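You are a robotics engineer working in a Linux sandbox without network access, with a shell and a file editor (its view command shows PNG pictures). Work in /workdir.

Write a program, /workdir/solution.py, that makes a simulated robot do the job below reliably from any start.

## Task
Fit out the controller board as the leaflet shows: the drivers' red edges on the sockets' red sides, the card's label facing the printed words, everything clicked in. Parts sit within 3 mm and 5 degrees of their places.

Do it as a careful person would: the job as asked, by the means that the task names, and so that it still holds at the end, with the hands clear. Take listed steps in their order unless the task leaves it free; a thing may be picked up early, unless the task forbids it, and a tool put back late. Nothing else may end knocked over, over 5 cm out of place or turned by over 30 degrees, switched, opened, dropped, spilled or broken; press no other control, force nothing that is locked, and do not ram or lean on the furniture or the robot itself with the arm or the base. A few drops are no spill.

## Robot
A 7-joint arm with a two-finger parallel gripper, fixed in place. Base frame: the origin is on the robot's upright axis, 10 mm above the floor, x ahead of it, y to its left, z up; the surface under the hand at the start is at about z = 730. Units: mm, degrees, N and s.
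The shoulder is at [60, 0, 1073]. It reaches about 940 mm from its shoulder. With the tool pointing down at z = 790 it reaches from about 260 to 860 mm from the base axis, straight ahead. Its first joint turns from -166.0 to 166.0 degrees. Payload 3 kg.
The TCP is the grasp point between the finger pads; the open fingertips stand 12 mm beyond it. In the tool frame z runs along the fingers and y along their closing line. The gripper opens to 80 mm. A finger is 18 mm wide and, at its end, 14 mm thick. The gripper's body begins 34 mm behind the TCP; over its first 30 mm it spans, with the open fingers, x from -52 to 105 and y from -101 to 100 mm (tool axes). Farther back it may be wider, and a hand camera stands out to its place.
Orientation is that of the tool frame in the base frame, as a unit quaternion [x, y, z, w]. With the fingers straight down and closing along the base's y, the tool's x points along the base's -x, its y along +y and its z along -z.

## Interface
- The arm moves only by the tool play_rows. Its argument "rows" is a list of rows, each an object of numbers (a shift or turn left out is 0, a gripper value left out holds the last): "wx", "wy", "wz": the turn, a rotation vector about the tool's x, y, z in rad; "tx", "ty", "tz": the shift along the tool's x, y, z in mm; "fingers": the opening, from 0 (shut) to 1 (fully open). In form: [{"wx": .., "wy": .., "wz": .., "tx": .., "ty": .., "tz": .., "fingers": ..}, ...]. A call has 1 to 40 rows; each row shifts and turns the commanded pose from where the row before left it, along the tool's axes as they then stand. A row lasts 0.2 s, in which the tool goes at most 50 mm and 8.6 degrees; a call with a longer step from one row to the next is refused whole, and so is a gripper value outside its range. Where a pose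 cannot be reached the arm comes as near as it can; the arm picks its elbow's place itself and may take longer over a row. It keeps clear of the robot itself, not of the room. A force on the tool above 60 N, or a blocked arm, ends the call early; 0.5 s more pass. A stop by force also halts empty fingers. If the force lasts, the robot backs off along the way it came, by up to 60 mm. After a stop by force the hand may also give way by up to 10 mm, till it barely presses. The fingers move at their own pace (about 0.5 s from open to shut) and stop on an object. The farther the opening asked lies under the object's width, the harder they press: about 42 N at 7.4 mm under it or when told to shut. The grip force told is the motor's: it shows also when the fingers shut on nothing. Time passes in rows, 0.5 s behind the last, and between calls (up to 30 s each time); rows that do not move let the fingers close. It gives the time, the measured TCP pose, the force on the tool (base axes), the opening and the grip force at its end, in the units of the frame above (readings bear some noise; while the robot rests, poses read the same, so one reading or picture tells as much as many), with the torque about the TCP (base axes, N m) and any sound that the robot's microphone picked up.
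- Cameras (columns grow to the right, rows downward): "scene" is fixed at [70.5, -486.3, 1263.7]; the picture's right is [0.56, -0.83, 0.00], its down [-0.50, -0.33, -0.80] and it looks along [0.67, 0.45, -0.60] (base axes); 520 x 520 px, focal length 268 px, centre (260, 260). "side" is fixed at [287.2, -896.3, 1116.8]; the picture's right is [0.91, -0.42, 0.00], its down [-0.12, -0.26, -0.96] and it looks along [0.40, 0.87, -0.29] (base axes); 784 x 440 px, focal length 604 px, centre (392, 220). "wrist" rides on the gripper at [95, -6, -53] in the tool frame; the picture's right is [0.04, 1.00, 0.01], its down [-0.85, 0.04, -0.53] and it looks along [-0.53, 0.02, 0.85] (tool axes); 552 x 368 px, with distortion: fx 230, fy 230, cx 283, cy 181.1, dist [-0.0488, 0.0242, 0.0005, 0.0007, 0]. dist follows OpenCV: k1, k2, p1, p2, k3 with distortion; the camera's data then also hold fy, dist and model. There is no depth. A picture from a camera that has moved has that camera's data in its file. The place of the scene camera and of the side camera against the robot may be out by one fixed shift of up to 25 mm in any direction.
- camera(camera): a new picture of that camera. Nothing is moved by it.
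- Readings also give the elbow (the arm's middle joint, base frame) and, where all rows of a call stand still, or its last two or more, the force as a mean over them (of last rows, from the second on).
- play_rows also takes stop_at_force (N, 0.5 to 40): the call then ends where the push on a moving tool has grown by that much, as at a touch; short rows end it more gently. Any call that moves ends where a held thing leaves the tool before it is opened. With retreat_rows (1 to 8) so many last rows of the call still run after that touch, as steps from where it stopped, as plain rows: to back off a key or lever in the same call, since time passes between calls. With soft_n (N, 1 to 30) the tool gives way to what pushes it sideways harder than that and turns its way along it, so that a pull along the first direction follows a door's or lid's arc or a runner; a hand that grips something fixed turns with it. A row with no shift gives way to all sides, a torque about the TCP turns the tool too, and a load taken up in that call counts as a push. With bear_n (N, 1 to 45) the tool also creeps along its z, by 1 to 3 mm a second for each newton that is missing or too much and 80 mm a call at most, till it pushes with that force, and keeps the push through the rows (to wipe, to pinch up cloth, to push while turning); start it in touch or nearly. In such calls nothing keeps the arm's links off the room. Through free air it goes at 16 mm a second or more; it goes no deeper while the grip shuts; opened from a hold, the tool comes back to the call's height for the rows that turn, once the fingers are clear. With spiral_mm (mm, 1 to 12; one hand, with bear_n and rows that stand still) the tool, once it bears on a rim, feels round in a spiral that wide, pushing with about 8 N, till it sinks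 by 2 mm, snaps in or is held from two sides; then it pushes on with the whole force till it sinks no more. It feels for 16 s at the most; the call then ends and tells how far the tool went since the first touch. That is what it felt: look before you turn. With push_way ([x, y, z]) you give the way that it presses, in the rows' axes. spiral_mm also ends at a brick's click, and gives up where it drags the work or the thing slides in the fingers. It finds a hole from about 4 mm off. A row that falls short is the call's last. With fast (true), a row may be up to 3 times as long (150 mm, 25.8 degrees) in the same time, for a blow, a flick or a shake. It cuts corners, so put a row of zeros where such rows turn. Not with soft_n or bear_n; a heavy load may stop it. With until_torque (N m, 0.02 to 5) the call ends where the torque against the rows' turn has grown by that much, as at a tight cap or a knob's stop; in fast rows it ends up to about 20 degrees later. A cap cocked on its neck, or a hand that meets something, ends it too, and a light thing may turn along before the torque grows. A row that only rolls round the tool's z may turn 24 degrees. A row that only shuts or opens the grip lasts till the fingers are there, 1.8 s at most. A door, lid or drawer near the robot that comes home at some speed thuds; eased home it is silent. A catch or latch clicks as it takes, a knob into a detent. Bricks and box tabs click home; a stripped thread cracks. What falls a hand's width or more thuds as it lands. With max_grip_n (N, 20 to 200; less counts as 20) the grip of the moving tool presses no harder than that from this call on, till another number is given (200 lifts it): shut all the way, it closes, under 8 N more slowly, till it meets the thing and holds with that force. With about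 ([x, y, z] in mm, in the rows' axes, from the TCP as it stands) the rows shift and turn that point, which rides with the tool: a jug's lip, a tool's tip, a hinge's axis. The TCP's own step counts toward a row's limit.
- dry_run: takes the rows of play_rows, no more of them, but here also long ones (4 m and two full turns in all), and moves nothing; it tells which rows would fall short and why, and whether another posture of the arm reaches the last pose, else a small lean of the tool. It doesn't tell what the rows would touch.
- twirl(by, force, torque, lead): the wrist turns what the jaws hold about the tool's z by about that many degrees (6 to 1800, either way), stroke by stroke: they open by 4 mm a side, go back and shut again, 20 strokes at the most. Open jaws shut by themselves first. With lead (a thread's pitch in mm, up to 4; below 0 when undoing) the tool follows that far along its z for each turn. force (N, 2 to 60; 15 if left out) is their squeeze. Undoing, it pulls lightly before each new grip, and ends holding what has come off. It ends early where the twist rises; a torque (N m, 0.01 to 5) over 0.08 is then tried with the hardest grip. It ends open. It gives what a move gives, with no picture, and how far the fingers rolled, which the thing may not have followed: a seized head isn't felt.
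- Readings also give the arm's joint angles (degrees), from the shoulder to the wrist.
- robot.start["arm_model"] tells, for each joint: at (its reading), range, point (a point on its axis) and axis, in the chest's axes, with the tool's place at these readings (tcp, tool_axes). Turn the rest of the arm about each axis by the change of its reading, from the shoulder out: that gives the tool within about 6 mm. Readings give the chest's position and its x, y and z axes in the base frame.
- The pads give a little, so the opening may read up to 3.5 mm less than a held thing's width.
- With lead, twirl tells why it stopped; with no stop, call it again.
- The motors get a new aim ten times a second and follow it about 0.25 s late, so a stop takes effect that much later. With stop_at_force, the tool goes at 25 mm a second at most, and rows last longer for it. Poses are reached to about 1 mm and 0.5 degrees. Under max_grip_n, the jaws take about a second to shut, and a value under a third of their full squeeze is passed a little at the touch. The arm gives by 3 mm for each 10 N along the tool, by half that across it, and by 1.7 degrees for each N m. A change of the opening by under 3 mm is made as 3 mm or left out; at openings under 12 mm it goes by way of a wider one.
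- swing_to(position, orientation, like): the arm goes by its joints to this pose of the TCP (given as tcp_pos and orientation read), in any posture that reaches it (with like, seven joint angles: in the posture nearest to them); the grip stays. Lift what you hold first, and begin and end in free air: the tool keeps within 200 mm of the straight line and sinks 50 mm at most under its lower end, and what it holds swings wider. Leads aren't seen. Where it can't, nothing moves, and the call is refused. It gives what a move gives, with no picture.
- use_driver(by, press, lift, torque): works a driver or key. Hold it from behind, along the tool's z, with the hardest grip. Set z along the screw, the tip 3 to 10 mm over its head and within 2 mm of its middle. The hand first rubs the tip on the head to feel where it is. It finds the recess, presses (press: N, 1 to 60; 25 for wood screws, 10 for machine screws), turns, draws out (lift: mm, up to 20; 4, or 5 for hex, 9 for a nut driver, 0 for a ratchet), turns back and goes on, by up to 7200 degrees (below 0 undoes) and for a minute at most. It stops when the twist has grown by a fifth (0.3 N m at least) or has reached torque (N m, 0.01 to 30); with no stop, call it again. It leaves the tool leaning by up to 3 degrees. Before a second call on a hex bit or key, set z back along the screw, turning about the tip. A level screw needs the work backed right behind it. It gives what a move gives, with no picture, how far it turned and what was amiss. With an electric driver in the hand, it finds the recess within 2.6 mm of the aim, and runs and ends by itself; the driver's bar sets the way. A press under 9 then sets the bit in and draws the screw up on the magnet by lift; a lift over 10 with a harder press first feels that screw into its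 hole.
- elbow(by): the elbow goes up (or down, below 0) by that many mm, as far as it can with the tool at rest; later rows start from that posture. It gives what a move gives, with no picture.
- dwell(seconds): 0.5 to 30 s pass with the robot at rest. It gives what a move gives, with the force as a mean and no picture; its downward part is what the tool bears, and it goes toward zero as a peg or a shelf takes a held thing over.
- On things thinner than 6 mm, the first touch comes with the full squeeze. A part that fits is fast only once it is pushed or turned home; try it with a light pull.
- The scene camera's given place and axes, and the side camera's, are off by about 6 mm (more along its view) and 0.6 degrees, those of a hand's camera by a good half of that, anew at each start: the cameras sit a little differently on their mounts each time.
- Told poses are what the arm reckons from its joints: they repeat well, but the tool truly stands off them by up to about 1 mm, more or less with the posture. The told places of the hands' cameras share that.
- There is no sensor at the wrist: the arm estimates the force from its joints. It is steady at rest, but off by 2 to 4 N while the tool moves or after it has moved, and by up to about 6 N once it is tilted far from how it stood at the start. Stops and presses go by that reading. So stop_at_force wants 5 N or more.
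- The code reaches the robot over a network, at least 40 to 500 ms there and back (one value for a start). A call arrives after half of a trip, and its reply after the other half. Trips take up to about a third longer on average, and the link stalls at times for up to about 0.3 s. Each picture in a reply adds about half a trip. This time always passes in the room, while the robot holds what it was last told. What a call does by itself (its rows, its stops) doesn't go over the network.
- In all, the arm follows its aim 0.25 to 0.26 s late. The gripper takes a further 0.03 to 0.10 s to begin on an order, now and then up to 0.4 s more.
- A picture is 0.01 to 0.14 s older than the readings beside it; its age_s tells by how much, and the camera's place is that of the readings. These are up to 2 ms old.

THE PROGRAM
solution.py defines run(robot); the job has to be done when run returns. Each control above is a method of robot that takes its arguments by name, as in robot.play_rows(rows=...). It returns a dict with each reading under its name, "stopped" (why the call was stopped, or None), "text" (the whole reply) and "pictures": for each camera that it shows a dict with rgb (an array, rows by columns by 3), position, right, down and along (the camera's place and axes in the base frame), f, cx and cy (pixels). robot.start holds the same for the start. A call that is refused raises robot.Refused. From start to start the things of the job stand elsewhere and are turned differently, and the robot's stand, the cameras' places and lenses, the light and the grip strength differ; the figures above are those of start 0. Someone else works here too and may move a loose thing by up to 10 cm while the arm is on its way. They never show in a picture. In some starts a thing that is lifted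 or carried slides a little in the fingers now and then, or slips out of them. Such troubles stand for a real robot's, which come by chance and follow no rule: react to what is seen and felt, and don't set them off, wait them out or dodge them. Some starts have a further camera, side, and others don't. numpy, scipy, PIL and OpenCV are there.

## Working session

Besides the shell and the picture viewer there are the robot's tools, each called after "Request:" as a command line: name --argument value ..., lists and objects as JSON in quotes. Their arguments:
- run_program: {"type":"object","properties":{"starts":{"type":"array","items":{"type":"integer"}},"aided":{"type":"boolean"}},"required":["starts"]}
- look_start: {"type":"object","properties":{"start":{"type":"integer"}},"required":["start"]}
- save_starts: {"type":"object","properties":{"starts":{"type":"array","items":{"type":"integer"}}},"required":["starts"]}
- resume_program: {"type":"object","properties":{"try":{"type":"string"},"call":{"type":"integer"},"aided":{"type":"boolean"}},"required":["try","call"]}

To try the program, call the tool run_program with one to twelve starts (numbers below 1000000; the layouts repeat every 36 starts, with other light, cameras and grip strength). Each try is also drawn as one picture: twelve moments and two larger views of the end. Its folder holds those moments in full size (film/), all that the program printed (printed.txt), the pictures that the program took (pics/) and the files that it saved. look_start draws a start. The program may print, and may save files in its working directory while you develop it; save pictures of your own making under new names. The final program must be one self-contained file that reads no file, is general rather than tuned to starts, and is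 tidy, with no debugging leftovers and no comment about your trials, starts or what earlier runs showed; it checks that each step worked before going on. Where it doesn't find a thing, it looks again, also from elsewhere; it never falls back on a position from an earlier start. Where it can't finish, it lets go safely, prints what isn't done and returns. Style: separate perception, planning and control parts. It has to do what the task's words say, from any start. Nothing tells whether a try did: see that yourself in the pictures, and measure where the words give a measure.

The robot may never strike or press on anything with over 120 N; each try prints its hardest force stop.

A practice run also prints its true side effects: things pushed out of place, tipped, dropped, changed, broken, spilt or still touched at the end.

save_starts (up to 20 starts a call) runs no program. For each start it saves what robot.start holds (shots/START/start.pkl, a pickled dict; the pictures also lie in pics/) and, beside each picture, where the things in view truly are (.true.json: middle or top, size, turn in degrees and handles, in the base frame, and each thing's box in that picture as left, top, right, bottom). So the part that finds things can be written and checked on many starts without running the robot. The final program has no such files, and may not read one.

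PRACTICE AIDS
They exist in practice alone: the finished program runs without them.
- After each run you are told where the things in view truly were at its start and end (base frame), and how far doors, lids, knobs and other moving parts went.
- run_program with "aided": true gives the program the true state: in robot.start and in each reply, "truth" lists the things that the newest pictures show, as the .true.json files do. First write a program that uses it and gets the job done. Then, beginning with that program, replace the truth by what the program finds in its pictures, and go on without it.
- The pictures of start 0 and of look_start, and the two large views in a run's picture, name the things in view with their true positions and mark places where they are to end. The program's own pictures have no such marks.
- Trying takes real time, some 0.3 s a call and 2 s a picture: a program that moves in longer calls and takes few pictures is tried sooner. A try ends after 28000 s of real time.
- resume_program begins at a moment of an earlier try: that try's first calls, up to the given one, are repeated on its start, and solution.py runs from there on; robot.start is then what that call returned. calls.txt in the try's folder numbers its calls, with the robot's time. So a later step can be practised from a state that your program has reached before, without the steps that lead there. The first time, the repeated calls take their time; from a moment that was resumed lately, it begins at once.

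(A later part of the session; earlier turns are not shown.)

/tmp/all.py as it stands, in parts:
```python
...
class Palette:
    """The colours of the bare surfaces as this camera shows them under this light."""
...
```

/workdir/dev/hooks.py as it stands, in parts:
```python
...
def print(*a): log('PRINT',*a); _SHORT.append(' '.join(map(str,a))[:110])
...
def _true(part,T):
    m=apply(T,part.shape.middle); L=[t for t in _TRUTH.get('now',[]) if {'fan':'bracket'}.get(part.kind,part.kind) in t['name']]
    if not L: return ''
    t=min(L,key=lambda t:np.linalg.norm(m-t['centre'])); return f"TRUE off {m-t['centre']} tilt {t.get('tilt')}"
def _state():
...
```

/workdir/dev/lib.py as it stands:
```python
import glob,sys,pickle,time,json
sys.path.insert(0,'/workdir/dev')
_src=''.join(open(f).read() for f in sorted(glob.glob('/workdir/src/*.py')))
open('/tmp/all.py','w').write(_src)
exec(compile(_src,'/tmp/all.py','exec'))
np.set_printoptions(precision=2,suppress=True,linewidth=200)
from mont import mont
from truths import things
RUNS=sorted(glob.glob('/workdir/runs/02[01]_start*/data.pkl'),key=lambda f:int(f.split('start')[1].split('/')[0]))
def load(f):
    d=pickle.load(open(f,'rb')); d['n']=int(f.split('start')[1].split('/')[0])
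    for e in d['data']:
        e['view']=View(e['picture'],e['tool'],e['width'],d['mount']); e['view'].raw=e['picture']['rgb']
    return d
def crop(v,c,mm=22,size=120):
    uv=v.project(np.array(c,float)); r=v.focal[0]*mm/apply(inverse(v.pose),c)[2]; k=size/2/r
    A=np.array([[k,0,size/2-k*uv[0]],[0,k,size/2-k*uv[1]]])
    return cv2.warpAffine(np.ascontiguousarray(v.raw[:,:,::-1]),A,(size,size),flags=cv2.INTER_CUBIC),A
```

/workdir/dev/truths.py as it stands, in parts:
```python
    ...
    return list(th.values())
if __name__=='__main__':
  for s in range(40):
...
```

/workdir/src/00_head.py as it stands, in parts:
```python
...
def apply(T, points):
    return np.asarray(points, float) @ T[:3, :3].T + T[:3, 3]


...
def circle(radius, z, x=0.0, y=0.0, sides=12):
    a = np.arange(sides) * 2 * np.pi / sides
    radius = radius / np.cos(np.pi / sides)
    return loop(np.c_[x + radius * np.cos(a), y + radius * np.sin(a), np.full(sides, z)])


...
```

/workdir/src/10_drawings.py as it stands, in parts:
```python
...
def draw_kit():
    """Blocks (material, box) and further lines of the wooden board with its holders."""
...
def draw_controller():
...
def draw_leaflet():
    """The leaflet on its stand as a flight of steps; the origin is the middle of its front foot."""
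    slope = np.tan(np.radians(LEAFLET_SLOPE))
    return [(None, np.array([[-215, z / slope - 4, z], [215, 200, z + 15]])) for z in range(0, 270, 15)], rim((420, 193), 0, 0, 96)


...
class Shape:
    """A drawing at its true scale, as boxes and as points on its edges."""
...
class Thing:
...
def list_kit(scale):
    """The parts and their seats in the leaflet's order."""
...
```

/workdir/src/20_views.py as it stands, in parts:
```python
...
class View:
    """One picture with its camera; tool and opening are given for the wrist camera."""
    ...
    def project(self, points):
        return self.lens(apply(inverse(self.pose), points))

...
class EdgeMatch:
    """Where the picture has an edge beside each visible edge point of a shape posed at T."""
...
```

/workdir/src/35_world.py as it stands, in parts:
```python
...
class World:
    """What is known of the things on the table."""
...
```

```bash
cd /workdir && sed -e 's/: the force on the tool changed.*line,[^]]*\]/ touch]/' -e 's/TRUE off/T/' runs/022_start0/log.txt | cut -c1-150 | sed -n 151,395p
```

```text
[421 694s]     lower 0.5 xy [-0.8 -0. ] tilt 0 F [1.2 0.3 0. ]
[427 702s]   search fuser ev 65 v [78, 79] at [  -0.2 -160.5   -6.3] tilt 88 m 2.11 c 0.84 p 0.78 e 0.78 rest T [0.9 0.1 0.3] tilt 88
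[427 702s]   plan fuser ev 66 stand tilt -48 yaw 97 m 0.19 bite 0.21 w 19.0 open 32.0 0.1s
[433 712s]     lower -0.3 xy [-0.2  0.1] tilt -48 F [-2.3  0.8  0.9]
[434 714s]     grip 17.7
[439 722s]   refit kit [80, 81] True [-0.4 -0.4] -0.10
[439 722s]   hold fuser ev 67 v [80, 81] d [-0.6  0.4  0.1] rot 4.0 c 0.28 e 0.83 [-1.  0.  5.] T [ 0.2 -0.4  0.3] tilt 40
[445 733s]     lower 0.4 xy [ 0.2 -0.5] tilt 40 F [-1.3  0.6  0.7]
[449 740s]     elbow ['out of reach, approached as far as the arm can: row 1'] F [-0.2, 1.6, 0.4] w 28.7 q3 25.2
[453 746s]   search fuser ev 68 v [82, 83] at [149.5 -40.5  11.4] tilt 0 m 1.78 c 0.80 p 0.24 e 0.77 rest T [-0.3  0.8  1. ] tilt 0
[453 746s]   plan fuser ev 69 seat tilt -0 yaw -84 m 1.00 bite 1.00 w 5.0 open 16.0 0.0s
[459 756s]     lower 0.4 xy [ 0.2 -0.2] tilt -0 F [-2.9 -0.8  0.8]
[460 758s]     grip 4.1
[465 768s]   refit board [84, 85] True [0.2 0.8] 0.12
[465 768s]   hold fuser ev 70 v [84, 85] d [-0.6  0.  -0. ] rot 1.6 c 0.18 e 0.75 [0. 0. 0.] T [ 0.2 -0.8  0. ] tilt 1
[471 778s]     play_rows ["stopped in row 7 touch] F [-0.7, 1.0, 1.8] w 4.1 q3 25.7
[471 778s]     lower 8.6 xy [-0.2  0. ] tilt -0 F [-0.7  1.   1.8]
[477 788s]     press 21 False h 4.0 F [-3.8 -2.2 21.1]
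[479 791s]     play_rows ['heard: snap'] F [-4.2, -0.5, 22.8] w 4.1 q3 24.8
[479 791s]     press 48 True h 0.5 F [-3.4 -2.1 22.7]
[486 801s]   refit board [86, 87] True [-0.2  0.1] -0.23
[486 801s]   refine fuser ev 71 v [86, 87] at [-67.6 -26.5  23.1] tilt 0 m 1.80 c 1.00 p 0.13 e 0.74 free T [0.1 0.2 1.8] tilt 0
[486 801s]      off [-0.4  0.   1.8] 179.7
[486 801s] FIT the yellow fuse
[490 808s]   search fusey ev 72 v [88, 89] at [245.1 -68.8   3.5] tilt 88 m 2.21 c 0.90 p 0.77 e 0.86 rest T [ 0.  -0.2  1.2] tilt 88
[490 808s]   plan fusey ev 73 lay tilt -0 yaw 138 m 0.49 bite 1.46 w 18.7 open 31.8 0.2s
[495 818s]     lower 0.0 xy [-0.  -0.1] tilt -0 F [0.3 0.5 1.1]
[496 820s]     grip 17.7
[499 823s]   hold fusey ev 74 v [90] d [ 0.6 -0.1 -0. ] rot -0.2 c 0.71 e 0.83 [1. 0. 0.] T [ 0.1 -0.4  1. ] tilt 89
[505 833s]     play_rows ["stopped in row 4 touch] F [-0.1, 0.7, 0.1] w 17.7 q3 25.5
[505 833s]     lower 0.2 xy [-0.1 -0.1] tilt 0 F [-0.1  0.7  0.1]
[511 841s]   search fusey ev 75 v [91, 92] at [  80.2 -198.8   -6.3] tilt 88 m 2.08 c 0.84 p 0.62 e 0.83 rest T [ 0.3 -0.   0.3] tilt 88
[511 841s]   plan fusey ev 76 stand tilt -48 yaw 66 m 0.20 bite 0.21 w 19.0 open 32.0 0.1s
[517 853s]     lower -0.2 xy [-0.4 -0.2] tilt -48 F [-2.7 -0.9  1.6]
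[518 854s]     grip 17.7
[523 862s]   refit kit [93, 94] True [0.  0.3] 0.05
[523 862s]   hold fusey ev 77 v [93, 94] d [-0.1  0.1 -0.2] rot -2.8 c 0.07 e 0.88 [ 0. -1.  0.] T [-0.2 -0.5  0.8] tilt 40
[527 870s]     lower 0.1 xy [ 0.3 -0.6] tilt 40 F [-3.   0.6  2.2]
[533 880s]     elbow ['out of reach, approached as far as the arm can: row 1'] F [-0.4, 2.1, -2.1] w 28.7 q3 18.4
[535 882s]   search fusey ev 78 v [95, 96] at [150.8 -40.6  11.4] tilt 0 m 1.57 c 0.65 p 0.28 e 0.68 rest T [ 0.2 -0.5  1.1] tilt 0
[535 882s]   plan fusey ev 79 seat tilt -0 yaw 96 m 1.00 bite 1.00 w 5.0 open 16.0 0.0s
[541 892s]     lower -0.3 xy [-0.5 -0.2] tilt -0 F [-0.5  0.2  1.4]
[542 894s]     grip 4.1
[547 901s]   refit board [97, 98] True [-0.2  0.4] 0.00
[547 901s]   hold fusey ev 80 v [97, 98] d [-0.4 -0.   0. ] rot 1.2 c 0.21 e 0.65 [0. 0. 0.] T [ 0.2 -0.8  0.8] tilt 0
[553 910s]     play_rows ["stopped in row 3 touch] F [0.2, 0.5, 0.0] w 4.1 q3 17.2
[553 910s]     lower 9.5 xy [0.2 0.4] tilt -0 F [0.2 0.5 0. ]
[561 923s]     press 21 False h 3.9 F [-5.9  0.9 24.8]
[564 928s]     play_rows ['heard: snap'] F [-3.4, 1.8, 26.5] w 4.1 q3 16.5
[564 928s]     press 48 True h 0.5 F [-3.3  0.7 26.2]
[571 938s]   refit board [99, 100] True [0.4 0.2] 0.05
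[571 938s]   refine fusey ev 81 v [99, 100] at [-35.2 -26.1  23.2] tilt 1 m 1.85 c 1.03 p 0.16 e 0.74 free T [-0.  -0.   1.8] tilt 0
[571 938s]      off [-0.2  0.1  1.8] 179.7
[571 938s] FIT the card
[575 945s]   search card ev 82 v [101, 102] at [247.8 -25.7  16.5] tilt 0 m 1.49 c 0.52 p 0.26 e 0.74 rest T [-0.3 -0.6  1.2] tilt 0
[575 945s]   plan card ev 83 seat tilt -0 yaw 84 m 1.00 bite 1.00 w 2.1 open 13.1 0.0s
[580 954s]     lower -0.4 xy [ 0.4 -0.4] tilt -0 F [-0.4  0.2 -0.3]
[581 955s]     grip 1.2
[586 962s]   refit board [103, 104] True [-0.2  0.3] -0.00
[586 962s]   hold card ev 84 v [103, 104] d [-0.2  0.  -0.2] rot -0.5 c 0.06 e 0.83 [0. 0. 0.] T [-0.1 -0.1  1. ] tilt 1
[592 974s]     play_rows ["stopped in row 15 touch] F [0.1, 1.2, 0.5] w 1.2 q3 16.9
[592 974s]     lower 5.5 xy [-0.3 -0.2] tilt -0 F [0.1 1.2 0.5]
[596 980s]     play_rows ['heard: snap'] F [-1.6, 1.8, 5.2] w 1.2 q3 16.6
[596 980s]     press 21 True h 0.6 F [-1.6  0.6  5.5]
[603 990s]   refit board [105, 106] True [ 0.3 -0.4] -0.06
[603 990s]   refine card ev 85 v [105, 106] at [  0.7 -27.1  27. ] tilt 4 m 0.83 c 0.04 p 0.04 e 0.77 free T [-1.5  0.1  1.7] tilt 0
[603 990s]      off [-0.5 -1.9  1.5] 3.6
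[603 990s] FIT the two-way plug
[607 997s]   search plug2 ev 86 v [107, 108] at [136.1  84.1   7.1] tilt 90 m 1.76 c 0.77 p 0.36 e 0.74 rest T [-0.3 -0.5  0.8] tilt 90
[607 997s]   plan plug2 ev 87 stand tilt 26 yaw 111 m 0.83 bite 1.48 w 15.0 open 28.0 0.2s
[613 1009s]     lower 0.0 xy [-0.  -0.5] tilt 26 F [-0.9  0.5  3. ]
[614 1010s]     grip 14.2
[617 1013s]   hold plug2 ev 88 v [109] d [0.2 0.  0.5] rot 4.8 c 0.23 e 0.89 [0. 0. 0.] T [ 0.5 -1.2  0.5] tilt 90
[623 1024s]     lower 0.3 xy [0.2 0.4] tilt -61 F [-3.  -0.3  2.3]
[629 1034s]   search plug2 ev 89 v [110, 111] at [   1.9 -160.1    2.4] tilt 0 m 1.78 c 0.70 p 0.35 e 0.81 rest T [ 0.4 -0.4  1.1] tilt 0
[629 1034s]   plan plug2 ev 90 seat tilt 0 yaw 6 m 1.00 bite 1.00 w 12.6 open 23.6 0.0s
[635 1044s]     lower 0.4 xy [-0.7  0.1] tilt 0 F [-1.   0.6  1.1]
[636 1045s]     grip 11.9
[641 1053s]   refit board [112, 113] True [-0.3  0.3] -0.04
[641 1053s]   hold plug2 ev 91 v [112, 113] d [-0.7  0.1 -0. ] rot 1.2 c 0.41 e 0.84 [ 1. -1.  0.] T [ 0.2 -0.4  0.3] tilt 0
[645 1061s]     play_rows ["stopped in row 8 touch] F [-1.4, 1.0, 0.7] w 11.9 q3 16.2
[645 1061s]     lower 9.2 xy [-0.2 -0.3] tilt -0 F [-1.4  1.   0.7]
[653 1074s]     press 21 False h 4.4 F [-5.7  1.1 23.4]
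[654 1076s]     play_rows ['heard: snap'] F [-2.4, 2.1, 18.7] w 11.9 q3 15.6
[654 1076s]     press 48 True h 0.7 F [-1.7  1.2 19.4]
[661 1085s]   refit board [114, 115] True [0.7 0.1] 0.02
[661 1085s]   refine plug2 ev 92 v [114, 115] at [ 33.2 -25.9  21.8] tilt 2 m 1.09 c 0.20 p 0.44 e 0.66 free T [ 0.  -0.1  0.5] tilt 0
[661 1085s]      off [-0.  -0.3  0.5] 179.7
[665 1094s]   search plug2 ev 93 v [116, 117] at [ 32.5 -25.3  22. ] tilt 3 m 1.20 c 0.25 p 0.44 e 0.73 free T [0.5 0.6 0.7] tilt 0
[665 1094s]   search plug2 ev 94 v [117, 116] at [144.3 -40.9   4.3] tilt 131 m -0.03 c -0.37 p -0.00 e 0.60 free T [40.2  4.8 -2. ] tilt 90
[665 1094s]   search plug2 ev 95 v [117, 116] at [109.  -40.4  -2.1] tilt 81 m 0.38 c -0.07 p 0.00 e 0.71 free T [37.1 40.  -8.5] tilt 90
[669 1102s]   search plug2 ev 96 v [116, 117, 118, 119] at [ 32.5 -25.6  21.9] tilt 2 m 1.13 c 0.25 p 0.41 e 0.67 free T [0.2 0.6 0.6] tilt 0
[669 1102s]   search plug2 ev 97 v [118, 116, 117] at [150.  -40.2  -3.3] tilt 44 m -0.09 c -0.38 p 0.06 e 0.58 free T [41.5 -0.8 -9.6] tilt 90
[669 1102s]   search plug2 ev 98 v [118, 116, 117, 119] at [147.7  16.3  14.1] tilt 42 m -0.17 c -0.58 p 0.03 e 0.44 free T [97.4  7.2  7.7] tilt 90
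[669 1102s] SEARCH ['plug2']
[682 1142s]   refit board [121, 124] True [-0.5  0.4] -0.00
[682 1142s]   search plug2 ev 99 v [124, 121, 122, 120] at [ 31.9 -25.9  31.5] tilt 140 m 0.56 c 0.14 p -0.01 e 0.48 free T [-0.2  1.2 10.2] tilt 0
[682 1142s]   search plug2 ev 100 v [123, 124, 122, 121] at [144.9 -75.5   6.2] tilt 90 m 0.42 c 0.04 p -0.00 e 0.59 rest T [ 5.8  0.8 -0.1] tilt 90
[682 1142s]   search plug2 ev 101 v [124, 123, 121, 122] at [ 94.9 -43.9   1.9] tilt 0 m 0.10 c -0.22 p -0.03 e 0.46 rest T [32.3 53.7 -4.4] tilt 90
[682 1142s]   search plug2 ev 102 v [125, 120, 124] at [-148.   -37.1    2. ] tilt 0 m -0.27 c -0.62 p 0.08 e 0.43 rest T [-29.3 179.1 -19.4] tilt 0
[682 1142s]   search plug2 ev 103 v [125, 120, 124, 121] at [-250.2  -39.     1.9] tilt 0 m -0.14 c -0.47 p 0.06 e 0.43 rest T [-41.5 280.5 -19.4] til
[686 1154s]   search plug2 ev 104 v [126, 127] at [ 32.3 -25.4  30.4] tilt 168 m 0.62 c 0.16 p -0.00 e 0.46 free T [0.3 0.8 9. ] tilt 0
[686 1154s]   search plug2 ev 105 v [126, 127] at [ 30.4 -22.4  15.5] tilt 15 m 0.47 c 0.12 p 0.23 e 0.53 free T [ 3.2  3.  -5.9] tilt 0
[686 1154s]   search plug2 ev 106 v [126, 127] at [-8.4 20.7 10.2] tilt 43 m 0.20 c -0.38 p -0.03 e 0.80 free T [ 42.1  45.9 -11.2] tilt 0
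[690 1163s]   search plug2 ev 107 v [126, 127, 128, 129] at [ 33.6 -25.4  28.4] tilt 175 m 0.54 c 0.16 p 0.04 e 0.41 free T [ 0.5 -0.5  7. ] tilt 0
[690 1163s]   search plug2 ev 108 v [128, 129, 126, 127] at [ 33.4 -25.5  22. ] tilt 1 m 1.12 c 0.20 p 0.41 e 0.72 free T [ 0.4 -0.3  0.7] tilt 0
[690 1163s]   search plug2 ev 109 v [126, 128, 129] at [-78.9 -23.6  21.6] tilt 126 m 0.00 c -0.20 p 0.02 e 0.34 free T [ -8.9 111.7   0.2] tilt 0
[712 1220s]   refit board [139, 134] True [ 0.1 -0.2] -0.02
[712 1220s]   search plug2 ev 110 v [139, 124, 121, 122] at [ 32.7 -25.3  31.3] tilt 175 m 0.60 c 0.10 p -0.04 e 0.56 free T [0.5 0.5 9.9] tilt 0
[712 1220s]   search plug2 ev 111 v [132, 131, 133, 120] at [-259.9   80.4    2. ] tilt 180 m 0.09 c -0.28 p -0.00 e 0.53 rest T [ 76.3 302.2 -19.3] t
[712 1220s]   search plug2 ev 112 v [133, 131, 132, 139] at [-153.4  100.2    2.1] tilt 0 m -0.12 c -0.31 p 0.02 e 0.33 rest T [106.7 198.1 -19.2] til
[712 1220s]   search plug2 ev 113 v [138, 139, 137, 123] at [146.4 -81.8   6.3] tilt 90 m 0.38 c -0.03 p 0.16 e 0.58 rest T [-0.3 -1.3 -0. ] tilt 90
[712 1220s]   search plug2 ev 114 v [138, 124, 123, 122] at [137.9 -73.2   1.9] tilt 180 m 0.30 c -0.02 p 0.09 e 0.53 rest T [ 7.4  8.  -4.5] tilt 90
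[716 1233s]   search plug2 ev 115 v [141, 142] at [ 33.  -26.1  30. ] tilt 178 m 0.74 c 0.14 p 0.03 e 0.58 free T [-0.2  0.1  8.7] tilt 0
[716 1233s]   search plug2 ev 116 v [141, 142] at [ 35.2 -24.1  18.5] tilt 5 m 0.79 c 0.12 p 0.26 e 0.59 free T [ 1.9 -1.9 -2.8] tilt 0
[716 1233s]   search plug2 ev 117 v [142, 141] at [151.1   4.8  30.8] tilt 40 m -0.15 c -0.31 p 0.04 e 0.56 free T [86.3  2.7 24.4] tilt 90
[720 1242s]   search plug2 ev 118 v [141, 142, 143, 144] at [ 33.4 -25.7  21.9] tilt 1 m 1.12 c 0.22 p 0.40 e 0.70 free T [ 0.2 -0.3  0.6] tilt 0
[720 1242s]   search plug2 ev 119 v [144, 143, 141, 142] at [ 33.4 -25.7  21.9] tilt 1 m 1.10 c 0.20 p 0.40 e 0.70 free T [ 0.2 -0.3  0.6] tilt 0
[720 1242s]   search plug2 ev 120 v [141, 143, 144] at [-69.3 -27.4  30. ] tilt 49 m 0.14 c -0.21 p 0.02 e 0.42 free T [-11.8 101.8   8.7] tilt 0
[734 1278s]   refit board [139, 134] True [0. 0.] 0.00
[734 1278s]   search plug2 ev 121 v [139, 124, 121, 122] at [ 32.7 -25.3  31.3] tilt 175 m 0.60 c 0.10 p -0.04 e 0.56 free T [0.5 0.5 9.9] tilt 0
[734 1278s]   search plug2 ev 122 v [132, 131, 133, 120] at [-256.8   83.3   -8.1] tilt 15 m -0.25 c -0.24 p 0.07 e 0.41 free T [ 79.5 299.4 -29.4] ti
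[734 1278s]   search plug2 ev 123 v [133, 131, 132, 139] at [-153.4  100.2    2.1] tilt 0 m -0.12 c -0.31 p 0.02 e 0.33 rest T [106.7 198.1 -19.2] til
[734 1278s]   search plug2 ev 124 v [138, 139, 137, 123] at [146.4 -81.8   6.3] tilt 90 m 0.38 c -0.03 p 0.16 e 0.58 rest T [-0.3 -1.3 -0. ] tilt 90
[734 1278s]   search plug2 ev 125 v [151, 145, 125] at [-555.4   76.6   -1.6] tilt 90 m 0.41 c 0.01 p 0.04 e 0.28 rest T [ 43.  595.8 -22.9] tilt 0
[738 1292s]   search plug2 ev 126 v [152, 153] at [ 32.6 -26.7  22.6] tilt 8 m 1.11 c 0.17 p 0.42 e 0.73 free T [-0.9  0.4  1.2] tilt 0
[738 1292s]   search plug2 ev 127 v [153, 152] at [ 30.  -26.6  16.3] tilt 2 m 0.63 c 0.07 p 0.18 e 0.50 free T [-1.   3.1 -5.1] tilt 0
[738 1292s]   search plug2 ev 128 v [152, 153] at [-85.2 -29.5  14.9] tilt 32 m 0.13 c -0.23 p 0.02 e 0.44 free T [-15.5 117.3  -6.4] tilt 0
[742 1301s]   search plug2 ev 129 v [152, 153, 154, 155] at [ 33.3 -25.7  22.2] tilt 2 m 1.08 c 0.20 p 0.39 e 0.69 free T [ 0.2 -0.2  0.9] tilt 0
[742 1301s]   search plug2 ev 130 v [154, 155, 152, 153] at [ 33.  -25.9  29. ] tilt 172 m 0.57 c 0.12 p 0.03 e 0.48 free T [-0.1  0.1  7.7] tilt 0
[742 1301s]   search plug2 ev 131 v [152, 154, 155, 153] at [-65.2 -31.1   1.1] tilt 46 m -0.44 c -0.41 p -0.01 e 0.24 free T [-15.1  97.3 -20.3] tilt
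[742 1301s] FIT the four-way plug
[746 1309s]   search plug4 ev 132 v [156, 157] at [145.6 -81.4   7.1] tilt 90 m 1.86 c 0.80 p 0.30 e 0.82 rest T [ 0.  -0.5  0.8] tilt 90
[746 1309s]   plan plug4 ev 133 stand tilt 26 yaw -26 m 0.83 bite 1.48 w 29.9 open 43.0 0.3s
[750 1319s]     lower -0.1 xy [-0.9  0.4] tilt 26 F [-1.1  0.6  0.7]
[751 1321s]     grip 29.3
[754 1324s]   hold plug4 ev 134 v [158] d [-0.3 -0.1  0.9] rot 4.9 c 0.17 e 0.97 [0. 0. 0.] T [0.2 0.  0.7] tilt 90
[760 1337s]     lower 0.5 xy [-0.1  0.2] tilt -61 F [-1.5 -0.2  2.3]
[766 1347s]   search plug4 ev 135 v [159, 160] at [   2.9 -159.9    2.7] tilt 0 m 1.78 c 0.61 p 0.39 e 0.86 rest T [-0.4 -0.4  1.4] tilt 0
[766 1347s]   plan plug4 ev 136 seat tilt 0 yaw 7 m 1.00 bite 1.00 w 12.6 open 23.6 0.0s
[770 1355s]     lower -0.3 xy [-0.3  0.2] tilt 0 F [0.5 0.7 0.8]
[771 1357s]     grip 11.9
[776 1365s]   refit board [161, 162] True [-0.9 -0.6] 0.08
[776 1365s]   hold plug4 ev 137 v [161, 162] d [-0.8  0.   0. ] rot 0.2 c 0.60 e 0.78 [0. 0. 0.] T [-0.2  0.6  1.3] tilt 1
[782 1375s]     play_rows ["stopped in row 6 touch] F [-1.1, 0.7, 1.5] w 11.9 q3 -20.8
[782 1375s]     lower 9.4 xy [0.3 0. ] tilt -0 F [-1.1  0.7  1.5]
[789 1386s]     press 21 False h 5.9 F [-4.9  1.7 23.2]
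[794 1395s]     play_rows ['heard: snap'] F [-0.1, 0.4, 25.3] w 11.9 q3 -19.8
[794 1395s]     press 48 True h 0.3 F [ 0.4 -0.9 26.2]
[801 1407s]   refit board [163, 164] True [ 1.5 -0.5] -0.03
[801 1407s]   refine plug4 ev 138 v [163, 164] at [ 67.6 -26.   22.7] tilt 3 m 1.16 c 0.17 p 0.46 e 0.76 free T [ 0.4 -0.3  1.3] tilt 0
[801 1407s]      off [0.2 0.7 1.3] 179.7
[805 1416s]   search plug4 ev 139 v [165, 166] at [ 66.3 -26.6  22.2] tilt 1 m 1.13 c 0.24 p 0.43 e 0.68 free T [-0.4  0.9  0.9] tilt 0
[805 1416s]   search plug4 ev 140 v [166, 165] at [147.8 -36.3  -1.2] tilt 79 m -0.52 c -0.61 p -0.01 e 0.51 free T [ -1.8 -81.2 -22.6] tilt 0
[805 1416s]   search plug4 ev 141 v [165, 166] at [162.6  23.5  -3.7] tilt 65 m -0.18 c -0.49 p 0.00 e 0.73 free T [ 59.1 -89.9 -25. ] tilt 0
[809 1425s]   search plug4 ev 142 v [165, 166, 167, 168] at [ 67.  -26.5  22.3] tilt 1 m 1.16 c 0.20 p 0.43 e 0.74 free T [-0.2  0.2  0.9] tilt 0
[809 1425s]   search plug4 ev 143 v [168, 167, 166] at [ 29.7 -21.   15.3] tilt 87 m 0.31 c 0.11 p -0.03 e 0.49 free T [ 5.5  3.9 -6. ] tilt 0
[809 1425s]   search plug4 ev 144 v [168, 167] at [  3.5 -15.5  -4.4] tilt 81 m -0.17 c -0.06 p 0.02 e 0.33 free T [  8.4  30.5 -25.8] tilt 0
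[809 1425s] SEARCH ['plug2', 'plug4']
[822 1466s]   refit board [170, 173] True [-0.2  0.5] 0.07
[822 1466s]   search plug4 ev 145 v [173, 170, 171, 172] at [ 66.6 -27.8  30. ] tilt 137 m 0.54 c 0.15 p -0.00 e 0.47 free T [-1.6  0.5  8.7] tilt 0
[822 1466s]   search plug4 ev 146 v [173, 170, 171, 169] at [ 38.7 -26.8  23.7] tilt 49 m 0.31 c 0.07 p 0.04 e 0.49 free T [ 0.6 -5.7  2.3] tilt 0
[822 1466s]   search plug4 ev 147 v [170, 173, 171, 172] at [95.7 -2.6 -7.5] tilt 83 m 0.12 c -0.17 p -0.00 e 0.73 free T [ 26.4 -25.9 -28.8] tilt 0
[822 1466s]   search plug4 ev 148 v [174, 169, 173] at [-145.3  -34.1   -2.5] tilt 80 m -0.60 c -0.67 p 0.02 e 0.48 free T [-25.1 176.7 -23.8] tilt 0
[822 1466s]   search plug4 ev 149 v [174, 169, 173] at [-200.8  -37.    -5.3] tilt 14 m -0.55 c -0.79 p 0.09 e 0.61 free T [-33.5 231.6 -26.6] tilt 0
[826 1478s]   search plug4 ev 150 v [175, 176] at [ 68.1 -28.4  31.1] tilt 148 m 0.64 c 0.18 p 0.00 e 0.51 free T [-2.1 -1.1  9.7] tilt 0
[826 1478s]   search plug4 ev 151 v [175, 176] at [ 70.2 -24.6  18.5] tilt 9 m 0.96 c 0.18 p 0.30 e 0.64 free T [ 2.  -2.8 -2.8] tilt 0
[826 1478s]   search plug4 ev 152 v [175, 176] at [ 34.5 -17.4   0.1] tilt 83 m 0.28 c 0.11 p 0.09 e 0.68 free T [  9.6  -0.5 -21.2] tilt 0
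[830 1488s]   search plug4 ev 153 v [175, 176, 177, 178] at [ 67.5 -26.1  22.3] tilt 1 m 1.08 c 0.21 p 0.40 e 0.68 free T [ 0.2 -0.2  1. ] tilt 0
[830 1488s]   search plug4 ev 154 v [175, 178, 177, 176] at [ 36.9 -25.8  15.3] tilt 90 m 0.35 c 0.01 p 0.03 e 0.43 rest T [ 1.4 -3.8 -6. ] tilt 0
[830 1488s]   search plug4 ev 155 v [178, 177, 175, 176] at [ 64.9 -25.6  20.3] tilt 9 m 0.65 c 0.12 p 0.31 e 0.40 free T [ 0.5  2.3 -1. ] tilt 0
[830 1488s]   search plug2 ev 156 v [173, 170, 171, 172] at [ 64.9 -27.2  29.9] tilt 112 m 0.67 c 0.26 p -0.02 e 0.49 free T [-1.2  2.2  8.5] tilt 0
[830 1488s]   search plug2 ev 157 v [173, 170, 171, 169] at [ 33.6 -26.9  30.3] tilt 144 m 0.64 c 0.19 p -0.00 e 0.56 free T [ 0.  -0.6  8.9] tilt 0
[830 1488s]   search plug2 ev 158 v [170, 173, 171, 172] at [ 88.5   5.1 -17.2] tilt 18 m -0.50 c -0.07 p 0.06 e 0.00 free T [ 33.3 -18.  -38.5] tilt 
[830 1488s]   search plug2 ev 159 v [174, 169, 173] at [-147.4  -34.9    2.4] tilt 25 m -0.29 c -0.54 p 0.12 e 0.45 free T [-26.1 178.7 -18.9] tilt 0
[830 1488s]   search plug2 ev 160 v [174, 169, 173] at [-197.9  -36.3    1.8] tilt 0 m -0.23 c -0.61 p 0.10 e 0.47 rest T [-32.5 228.8 -19.5] tilt 0
[834 1501s]   search plug2 ev 161 v [179, 180] at [ 65.2 -26.7  30.5] tilt 105 m 0.73 c 0.24 p -0.00 e 0.56 free T [-0.6  2.   9.2] tilt 0
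[834 1501s]   search plug2 ev 162 v [179, 180] at [ 34.3 -26.2  30.9] tilt 150 m 0.72 c 0.27 p 0.01 e 0.44 free T [ 0.8 -1.2  9.6] tilt 0
[834 1501s]   search plug2 ev 163 v [179, 180] at [ 63.9 -26.5  30.1] tilt 121 m 0.62 c 0.24 p -0.00 e 0.51 free T [-0.6  3.3  8.7] tilt 0
[838 1510s]   search plug2 ev 164 v [179, 180, 181, 182] at [ 70.3 -26.1  27.8] tilt 101 m 0.66 c 0.19 p 0.01 e 0.53 free T [ 0.5 -3.1  6.5] tilt 0
[838 1510s]   search plug2 ev 165 v [181, 180, 179, 182] at [ 60.5 -25.7  22.2] tilt 5 m 0.67 c 0.19 p 0.37 e 0.59 free T [-0.1  6.8  0.9] tilt 0
[838 1510s]   search plug2 ev 166 v [181, 179, 180, 182] at [ 34.3 -27.3  30.5] tilt 161 m 0.63 c 0.18 p -0.01 e 0.47 free T [-0.3 -1.4  9.2] tilt 0
[860 1567s]   refit board [192, 187] True [-0.1 -0.4] -0.11
[860 1567s]   search plug4 ev 167 v [192, 189, 173, 170] at [ 70.2 -26.2  33.5] tilt 142 m 0.39 c 0.08 p -0.03 e 0.45 free T [ 0.4 -2.9 12.1] tilt 0
[860 1567s]   search plug4 ev 168 v [192, 173, 170, 171] at [ 37.1 -27.5  20.1] tilt 103 m 0.35 c 0.04 p -0.02 e 0.57 free T [-0.3 -4.2 -1.2] tilt 0
[860 1567s]   search plug4 ev 169 v [185, 184, 186, 169] at [-255.5   83.9   -0.3] tilt 6 m 0.11 c -0.34 p 0.08 e 0.69 free T [ 81.3 298.1 -21.6] tilt
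[860 1567s]   search plug4 ev 170 v [186, 185, 169, 170] at [-164.9  128.5   -8.5] tilt 94 m -0.28 c -0.35 p 0.01 e 0.49 free T [134.8 212.4 -29.8] ti
[860 1567s]   search plug4 ev 171 v [184, 183, 193, 185] at [-197.6  -36.9   15. ] tilt 90 m -0.40 c -0.64 p -0.01 e 0.31 rest T [-33.1 228.4  -6.3] t
[860 1567s]   search plug2 ev 172 v [192, 189, 173, 170] at [ 71.1 -27.8  29.6] tilt 111 m 0.59 c 0.18 p -0.01 e 0.47 free T [-1.1 -4.   8.3] tilt 0
[860 1567s]   search plug2 ev 173 v [192, 173, 170, 171] at [ 33.3 -26.6  29. ] tilt 176 m 0.71 c 0.14 p -0.02 e 0.62 free T [ 0.3 -0.2  7.6] tilt 0
[860 1567s]   search plug2 ev 174 v [185, 184, 186, 169] at [-262.7   78.5   -8.1] tilt 171 m -0.32 c -0.20 p -0.01 e 0.35 free T [ 75.2 304.8 -29.4] 
[860 1567s]   search plug2 ev 175 v [186, 185, 169, 170] at [-161.7  107.1   -0.6] tilt 43 m -0.38 c -0.32 p -0.07 e 0.31 free T [113.8 207.2 -21.9] t
[860 1567s]   search plug2 ev 176 v [184, 183, 193, 185] at [-197.4  -40.2    2. ] tilt 0 m -0.19 c -0.50 p 0.10 e 0.40 rest T [-36.3 227.9 -19.4] til
[864 1584s]   search plug2 ev 177 v [194, 195] at [ 32.7 -26.7  29.9] tilt 170 m 0.64 c 0.17 p 0.02 e 0.47 free T [0.1 0.3 8.5] tilt 0
[864 1584s]   search plug2 ev 178 v [195, 194] at [ 71.  -20.8  14.6] tilt 24 m 0.85 c 0.25 p 0.43 e 0.66 free T [ 5.8 -3.2 -6.7] tilt 0
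[864 1584s]   search plug2 ev 179 v [194, 195] at [ 43.1 -15.2  -0.5] tilt 21 m 0.55 c 0.15 p 0.20 e 0.64 free T [ 12.7  -8.9 -21.8] tilt 0
[868 1593s]   search plug2 ev 180 v [194, 195, 196, 197] at [ 70.9 -27.2  28. ] tilt 97 m 0.44 c 0.17 p 0.04 e 0.37 free T [-0.5 -3.7  6.7] tilt 0
[868 1593s]   search plug2 ev 181 v [194, 197, 196, 195] at [ 32.7 -27.7  28.4] tilt 131 m 0.55 c 0.21 p -0.00 e 0.40 free T [-0.8  0.2  7.1] tilt 0
[868 1593s]   search plug2 ev 182 v [197, 196, 194, 195] at [ 65.2 -26.7  29.1] tilt 94 m 0.47 c 0.20 p -0.06 e 0.41 free T [-0.6  2.   7.8] tilt 0
[882 1630s]   refit board [192, 187] True [ 0. -0.] -0.00
[882 1630s]   search plug4 ev 183 v [192, 189, 173, 170] at [ 69.6 -26.5  31.3] tilt 148 m 0.29 c 0.08 p -0.03 e 0.44 free T [ 0.  -2.4  9.9] tilt 0
[882 1630s]   search plug4 ev 184 v [192, 173, 170, 171] at [ 37.1 -27.5  20.1] tilt 103 m 0.35 c 0.04 p -0.02 e 0.57 free T [-0.3 -4.2 -1.2] tilt 0
[882 1630s]   search plug4 ev 185 v [185, 184, 186, 169] at [-260.1   80.2   -7.3] tilt 5 m -0.06 c -0.30 p 0.08 e 0.64 free T [ 77.2 302.4 -28.7] til
[882 1630s]   search plug4 ev 186 v [186, 185, 169, 170] at [-164.9  128.5   -8.5] tilt 94 m -0.28 c -0.35 p 0.01 e 0.49 free T [134.8 212.4 -29.8] ti
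[882 1630s]   search plug4 ev 187 v [204, 174] at [-562.8  113.2   10.9] tilt 116 m 0.46 c -0.03 p -0.04 e 0.51 free T [ 79.7 606.9 -10.4] tilt 0
[886 1644s]   search plug4 ev 188 v [205, 206] at [-549.4  118.2    6. ] tilt 90 m 0.41 c 0.02 p -0.01 e 0.34 rest T [ 86.  594.  -15.4] tilt 0
[886 1644s]   search plug4 ev 189 v [205, 206] at [-541.2   78.3    2. ] tilt 180 m 0.55 c 0.17 p -0.00 e 0.39 rest T [ 47.1 581.8 -19.4] tilt 0
[886 1644s]   search plug4 ev 190 v [205, 206] at [-551.1   48.     8.1] tilt 148 m 0.53 c 0.17 p -0.00 e 0.43 free T [ 16.  588.6 -13.2] tilt 0
[890 1652s]   search plug4 ev 191 v [205, 206, 207, 208] at [-539.5   84.     6. ] tilt 90 m 0.28 c 0.05 p 0.00 e 0.33 rest T [ 53.  580.8 -15.3] tilt
[890 1652s]   search plug4 ev 192 v [207, 208, 206, 205] at [-538.1   95.5   10.7] tilt 180 m 0.13 c 0.06 p -0.01 e 0.36 rest T [ 64.6 580.5 -10.7] ti
[890 1652s]   search plug4 ev 193 v [208, 207, 206, 205] at [-544.2   27.7    1.9] tilt 180 m 0.15 c 0.09 p 0.00 e 0.40 rest T [ -3.5 579.8 -19.4] til
[890 1652s]   search plug2 ev 194 v [192, 189, 173, 170] at [ 70.9 -27.6  30.9] tilt 114 m 0.55 c 0.15 p -0.02 e 0.46 free T [-1.  -3.8  9.5] tilt 0
[890 1652s]   search plug2 ev 195 v [192, 173, 170, 171] at [ 33.3 -26.6  29. ] tilt 176 m 0.71 c 0.14 p -0.02 e 0.62 free T [ 0.3 -0.2  7.6] tilt 0
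[890 1652s]   search plug2 ev 196 v [185, 184, 186, 169] at [-255.6   83.2    2. ] tilt 180 m -0.05 c -0.30 p -0.00 e 0.42 rest T [ 80.6 298.2 -19.3] 
[890 1652s]   search plug2 ev 197 v [186, 185, 169, 170] at [-161.7  107.1   -0.6] tilt 43 m -0.38 c -0.32 p -0.07 e 0.31 free T [113.8 207.2 -21.9] t
[890 1652s]   search plug2 ev 198 v [204, 174] at [-565.3  108.     4.3] tilt 133 m 0.45 c -0.05 p 0.02 e 0.49 free T [ 74.3 608.8 -17. ] tilt 0
[894 1667s]   search plug2 ev 199 v [209, 210] at [ 34.2 -26.5  28.8] tilt 174 m 0.72 c 0.16 p 0.03 e 0.58 free T [ 0.5 -1.1  7.4] tilt 0
[894 1667s]   search plug2 ev 200 v [210, 209] at [ 67.9 -25.7  22. ] tilt 2 m 0.87 c 0.17 p 0.39 e 0.59 free T [ 0.6 -0.6  0.7] tilt 0
[894 1667s]   search plug2 ev 201 v [210, 209] at [ 34.  -26.9  22.5] tilt 4 m 1.19 c 0.20 p 0.40 e 0.78 free T [ 0.1 -1.   1.1] tilt 0
[898 1676s]   search plug2 ev 202 v [209, 210, 211, 212] at [ 33.8 -25.7  21.9] tilt 2 m 1.06 c 0.22 p 0.39 e 0.66 free T [ 1.2 -0.7  0.6] tilt 0
[898 1676s]   search plug2 ev 203 v [212, 209, 211, 210] at [ 66.8 -25.7  21.9] tilt 3 m 0.71 c 0.14 p 0.36 e 0.47 free T [0.6 0.4 0.6] tilt 0
[898 1676s]   search plug2 ev 204 v [211, 210, 209, 212] at [ 33.8 -25.7  21.9] tilt 2 m 1.06 c 0.23 p 0.38 e 0.66 free T [ 1.2 -0.7  0.6] tilt 0
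[898 1676s] FIT the fan
[902 1685s]   search fan ev 205 v [213, 214] at [-213.3   91.8   14.5] tilt 6 m 2.07 c 0.87 p 0.69 e 0.86 free T [ 0.4 -0.1  1.2] tilt 6
[906 1694s]   search fan ev 206 v [213, 214, 215, 216] at [-213.1   92.    14.4] tilt 5 m 2.03 c 0.85 p 0.70 e 0.83 free T [ 0.6 -0.2  1. ] tilt 6
[906 1694s]   plan fan ev 207 seat tilt 5 yaw 129 m 1.00 bite 1.00 w 39.9 open 50.9 0.0s
[910 1704s]     lower -0.8 xy [-0.1  0.1] tilt 5 F [0.6 0.6 0.2]
[911 1706s]     grip 38.9
[916 1713s]   refit board [217, 218] True [0.6 0.3] 0.15
[916 1713s]   hold fan ev 208 v [217, 218] d [-0.  -0.1 -0.2] rot 0.1 c 0.67 e 0.82 [-1.  0.  0.] T [ 0.  -0.3  0.4] tilt 1
[922 1723s]     play_rows ["stopped in row 7 touch] F [-1.4, 0.9, -0.9] w 38.9 q3 16.9
[922 1723s]     lower 8.6 xy [ 0.8 -0.5] tilt 0 F [-1.4  0.9 -0.9]
[930 1736s]     press 21 False h 3.7 F [-2.   2.6 23.1]
[937 1747s]     press 48 False h 3.9 F [-5.7  3.1 48.6]
[944 1757s]   refit board [219, 220] True [0. 1.] -0.21
[944 1757s]   refine fan ev 209 v [219, 220] at [ 2.1 26.2 48.6] tilt 0 m 1.76 c 0.55 p 0.71 e 0.85 free T [-0.3 -1.   1.3] tilt 0
[944 1757s]      off [ 0.2 -0.5  2.1] 0.2
[949 1768s]     play_rows ["stopped in row 13 touch] F [-0.8, 0.9, 0.7] w 0.0 q3 15.8
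[949 1768s]     lower 2.8 xy [0.2 0.4] tilt 0 F [-0.8  0.9  0.7]
[953 1774s]     play_rows ['heard: snap'] F [-4.8, 2.3, 12.0] w 0.0 q3 15.7
[953 1774s]     press 48 True h 0.8 F [-4.   1.5 12.6]
[958 1782s]   refit board [221, 222] True [0.2 0.2] -0.03
[958 1782s]   refine fan ev 210 v [221, 222] at [ 2.2 26.5 47.5] tilt 0 m 1.78 c 0.56 p 0.71 e 0.87 free T [ 0.  -1.   1.1] tilt 0
[958 1782s]      off [ 0.1 -0.4  0.9] 0.2
[959 1785s] PRINT Not done: the two-way plug, the four-way plug
```

```bash
cd /workdir && cat dev/mont.py dev/truths.py; cat > dev/ev.py <<'EOF'
from lib import *
class Run:
    def __init__(s,name):
        s.dir=glob.glob(f'/workdir/runs/{name}')[0]; s.d=d=pickle.load(open(s.dir+'/data.pkl','rb')); s.cache={}; s.events=d['events']
    def view(s,i):
        if i not in s.cache:
            e=s.d['views'][i]; p=dict(e['picture']); p['rgb']=cv2.imdecode(p['rgb'],1)
            v=View(p,e['tool'],e['width'],s.d['mount']); v.raw=p['rgb']; v.i=i; v.truth=e['truth']; s.cache[i]=v
            if len(s.cache)>40: s.cache.pop(next(iter(s.cache)))
        return s.cache[i]
    def world(s,k):
        st=s.events[k]['state']; d=s.d
        if not hasattr(s,'w'):
            w=World.__new__(World); w.scale,w.table=d['scale'],d['table']; w.palette=Palette.__new__(Palette); vars(w.palette).update(d['palette'])
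            w.kit,w.board=Thing(Shape(draw_kit(),w.scale,2.5)),Thing(Shape(draw_controller(),w.scale,2.0)); w.leaflet=Thing(Shape(draw_leaflet(),1.0,50))
            w.parts,w.seats=list_kit(w.scale); s.w=w
        w=s.w; w.kit.pose,w.board.pose,w.leaflet.pose=st['kit'],st['board'],st['leaflet']
        w.heaps=Thing(Shape(([(None,b) for b in st['heaps'][0]],[]),1.0),st['heaps'][1]) if st['heaps'] else Thing(None)
        for p,(T,r,se) in zip(w.parts,st['parts']): p.pose,p.resting,p.seated=T,r,se
        return w
    def ev(s,k):
        e=s.events[k]; w=s.world(k); return e,w,w.parts[e['part']],[s.view(i) for i in e.get('views',[])]
def draw(v,shape,T,mm=22,size=200,col=(0,255,0),c=None,plain=False):
    im,A=crop(v,apply(T,shape.middle) if c is None else c,mm,size)
    if not plain:
        m=EdgeMatch(v,shape,T,1.5)
        for p in v.project(apply(T,m.points))@A[:,:2].T+A[:,2]: cv2.circle(im,tuple(np.int32(p*4)),2,col,-1,cv2.LINE_AA,2)
    return im
def grid(ims,n,f='/tmp/o.png'):
    h,w=ims[0].shape[:2]; ims=list(ims)+[np.zeros_like(ims[0])]*(-len(ims)%n)
    cv2.imwrite(f,np.vstack([np.hstack(ims[i:i+n]) for i in range(0,len(ims),n)]))
def label(im,t): cv2.putText(im,str(t),(2,12),0,0.42,(255,255,255),2); cv2.putText(im,str(t),(2,12),0,0.42,(0,0,0),1); return im
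if __name__=='__main__':
    r=Run(sys.argv[1]); ims=[]; plain='-p' in sys.argv
    for k in [int(a) for a in sys.argv[2:] if a[0]!='-']:
        e,w,part,vs=r.ev(k)
        for v in vs:
            T=v.tool@e['pose'] if e['what']=='hold' else e['pose']
            ims.append(label(draw(v,part.shape,T,max(22,part.shape.radius*1.3),240,plain=plain),f'e{k} v{v.i}'))
    grid(ims,min(len(ims),6 if len(ims)>8 else 4))
EOF
cd dev && OMP_NUM_THREADS=1 python ev.py 022_start0 86 89 92 132 135 138 -p; python - <<'EOF'
import pickle
d=pickle.load(open('/workdir/runs/022_start0/data.pkl','rb'))
for i in (107,110,114,156,159,163,222):
    print(i,[ {k:v for k,v in t.items() if k not in('box',)} for t in d['views'][i]['truth'] if 'plug' in t['name']])
EOF
```

```text
import sys,cv2,numpy as np,pickle
def load(f):
    if f.endswith('.pkl'):
        d=pickle.load(open(f,'rb')); d=d['pictures'] if 'pictures' in d else {'w':d}
        return list(d.values())[0]['rgb'][:,:,::-1].copy()
    return cv2.imread(f)
def mont(ims,cols,out):
    h=max(i.shape[0] for i in ims); w=max(i.shape[1] for i in ims)
    rows=-(-len(ims)//cols); M=np.zeros((rows*h,cols*w,3),np.uint8)
    for k,i in enumerate(ims): M[k//cols*h:k//cols*h+i.shape[0],k%cols*w:k%cols*w+i.shape[1]]=i
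    cv2.imwrite(out,M)
if __name__=='__main__':
    out,cols,sc,rot=sys.argv[1],int(sys.argv[2]),float(sys.argv[3]),int(sys.argv[4])
    ims=[]
    for f in sys.argv[5:]:
        c=None
        if ':' in f: f,c=f.split(':'); c=list(map(int,c.split(',')))
        i=load(f)
        if c: i=i[c[1]:c[3],c[0]:c[2]]
        if rot: i=i[::-1,::-1]
        ims.append(cv2.resize(i,None,fx=sc,fy=sc,interpolation=cv2.INTER_CUBIC if sc>1 else cv2.INTER_AREA))
    mont(ims,cols,out)
import json,glob,numpy as np
def things(s):
    th={}
    for f in glob.glob(f'/workdir/shots/{s}/pics/*.true.json'):
        for t in json.load(open(f))['things']: th[(t['name'],tuple(t['centre']))]=t
    return list(th.values())
if __name__=='__main__':
  for s in range(40):
    th=things(s)
    b=[t for t in th if t['name']=='controller kit board']
    if not b: print(s,'none'); continue
    b=b[0]; y=np.radians(b['yaw']); R=np.array([[np.cos(y),-np.sin(y)],[np.sin(y),np.cos(y)]]); z=b['foot_top_z'][0]+9; S=b['size'][0]/600
    out=[]
    for t in th:
        if 'kit board' in t['name']: continue
        p=(np.array(t['centre'][:2])-b['centre'][:2])@R+[0,24*S]
        n={'stepper driver':'D','red fuse':'R','yellow fuse':'Y','memory card':'C','two-way terminal plug':'2','four-way terminal plug':'4','fan bracket':'F','controller board':'B','controller leaflet':'L'}.get(t['name'],t['name'])
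        out.append(f"{n}({p[0]:.0f},{p[1]:.0f},{t['centre'][2]-z:.0f}|{t.get('tilt')})"+(f"{t['yaw']-b['yaw']:.0f}{t['size']}" if n=='L' else '') if n!='B' else '')
    print(s,[int(v) for v in b['centre'][:2]],int(b['yaw']),f'{S:.3f}',' '.join(sorted(out)))
107 [{'name': 'two-way terminal plug', 'centre': [718.0, -242.0, 746.0], 'size': [15.0, 13.0, 22.0], 'yaw': 22.0, 'tilt': 90, 'foot_top_z': [739.0, 752.0]}, {'name': 'four-way terminal plug', 'centre': [554.0, -268.0, 746.0], 'size': [30.0, 13.0, 22.0], 'yaw': -116.0, 'tilt': 90, 'foot_top_z': [739.0, 752.0]}]
110 [{'name': 'two-way terminal plug', 'centre': [461.0, -133.0, 741.0], 'size': [15.0, 13.0, 22.0], 'yaw': 6.0, 'tilt': 0, 'foot_top_z': [731.0, 752.0]}, {'name': 'four-way terminal plug', 'centre': [554.0, -268.0, 746.0], 'size': [30.0, 13.0, 22.0], 'yaw': -116.0, 'tilt': 90, 'foot_top_z': [739.0, 752.0]}]
114 [{'name': 'two-way terminal plug', 'centre': [598.0, -151.0, 761.0], 'size': [15.0, 13.0, 22.0], 'yaw': 96.0, 'tilt': 0, 'foot_top_z': [750.0, 772.0]}, {'name': 'four-way terminal plug', 'centre': [554.0, -268.0, 746.0], 'size': [30.0, 13.0, 22.0], 'yaw': -116.0, 'tilt': 90, 'foot_top_z': [739.0, 752.0]}]
156 [{'name': 'two-way terminal plug', 'centre': [598.0, -151.0, 761.0], 'size': [15.0, 13.0, 22.0], 'yaw': 96.0, 'tilt': 0, 'foot_top_z': [750.0, 772.0]}, {'name': 'four-way terminal plug', 'centre': [554.0, -268.0, 746.0], 'size': [30.0, 13.0, 22.0], 'yaw': -116.0, 'tilt': 90, 'foot_top_z': [739.0, 752.0]}]
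159 [{'name': 'two-way terminal plug', 'centre': [598.0, -151.0, 761.0], 'size': [15.0, 13.0, 22.0], 'yaw': 96.0, 'tilt': 0, 'foot_top_z': [750.0, 772.0]}, {'name': 'four-way terminal plug', 'centre': [462.0, -134.0, 741.0], 'size': [30.0, 13.0, 22.0], 'yaw': 7.0, 'tilt': 0, 'foot_top_z': [731.0, 752.0]}]
163 [{'name': 'two-way terminal plug', 'centre': [597.0, -151.0, 761.0], 'size': [15.0, 13.0, 22.0], 'yaw': 96.0, 'tilt': 0, 'foot_top_z': [750.0, 772.0]}, {'name': 'four-way terminal plug', 'centre': [601.0, -185.0, 761.0], 'size': [30.0, 13.0, 22.0], 'yaw': -84.0, 'tilt': 0, 'foot_top_z': [750.0, 772.0]}]
222 [{'name': 'two-way terminal plug', 'centre': [599.0, -151.0, 761.0], 'size': [15.0, 13.0, 22.0], 'yaw': 96.0, 'tilt': 0, 'foot_top_z': [750.0, 772.0]}, {'name': 'four-way terminal plug', 'centre': [602.0, -185.0, 761.0], 'size': [30.0, 13.0, 22.0], 'yaw': -84.0, 'tilt': 0, 'foot_top_z': [750.0, 772.0]}]
```

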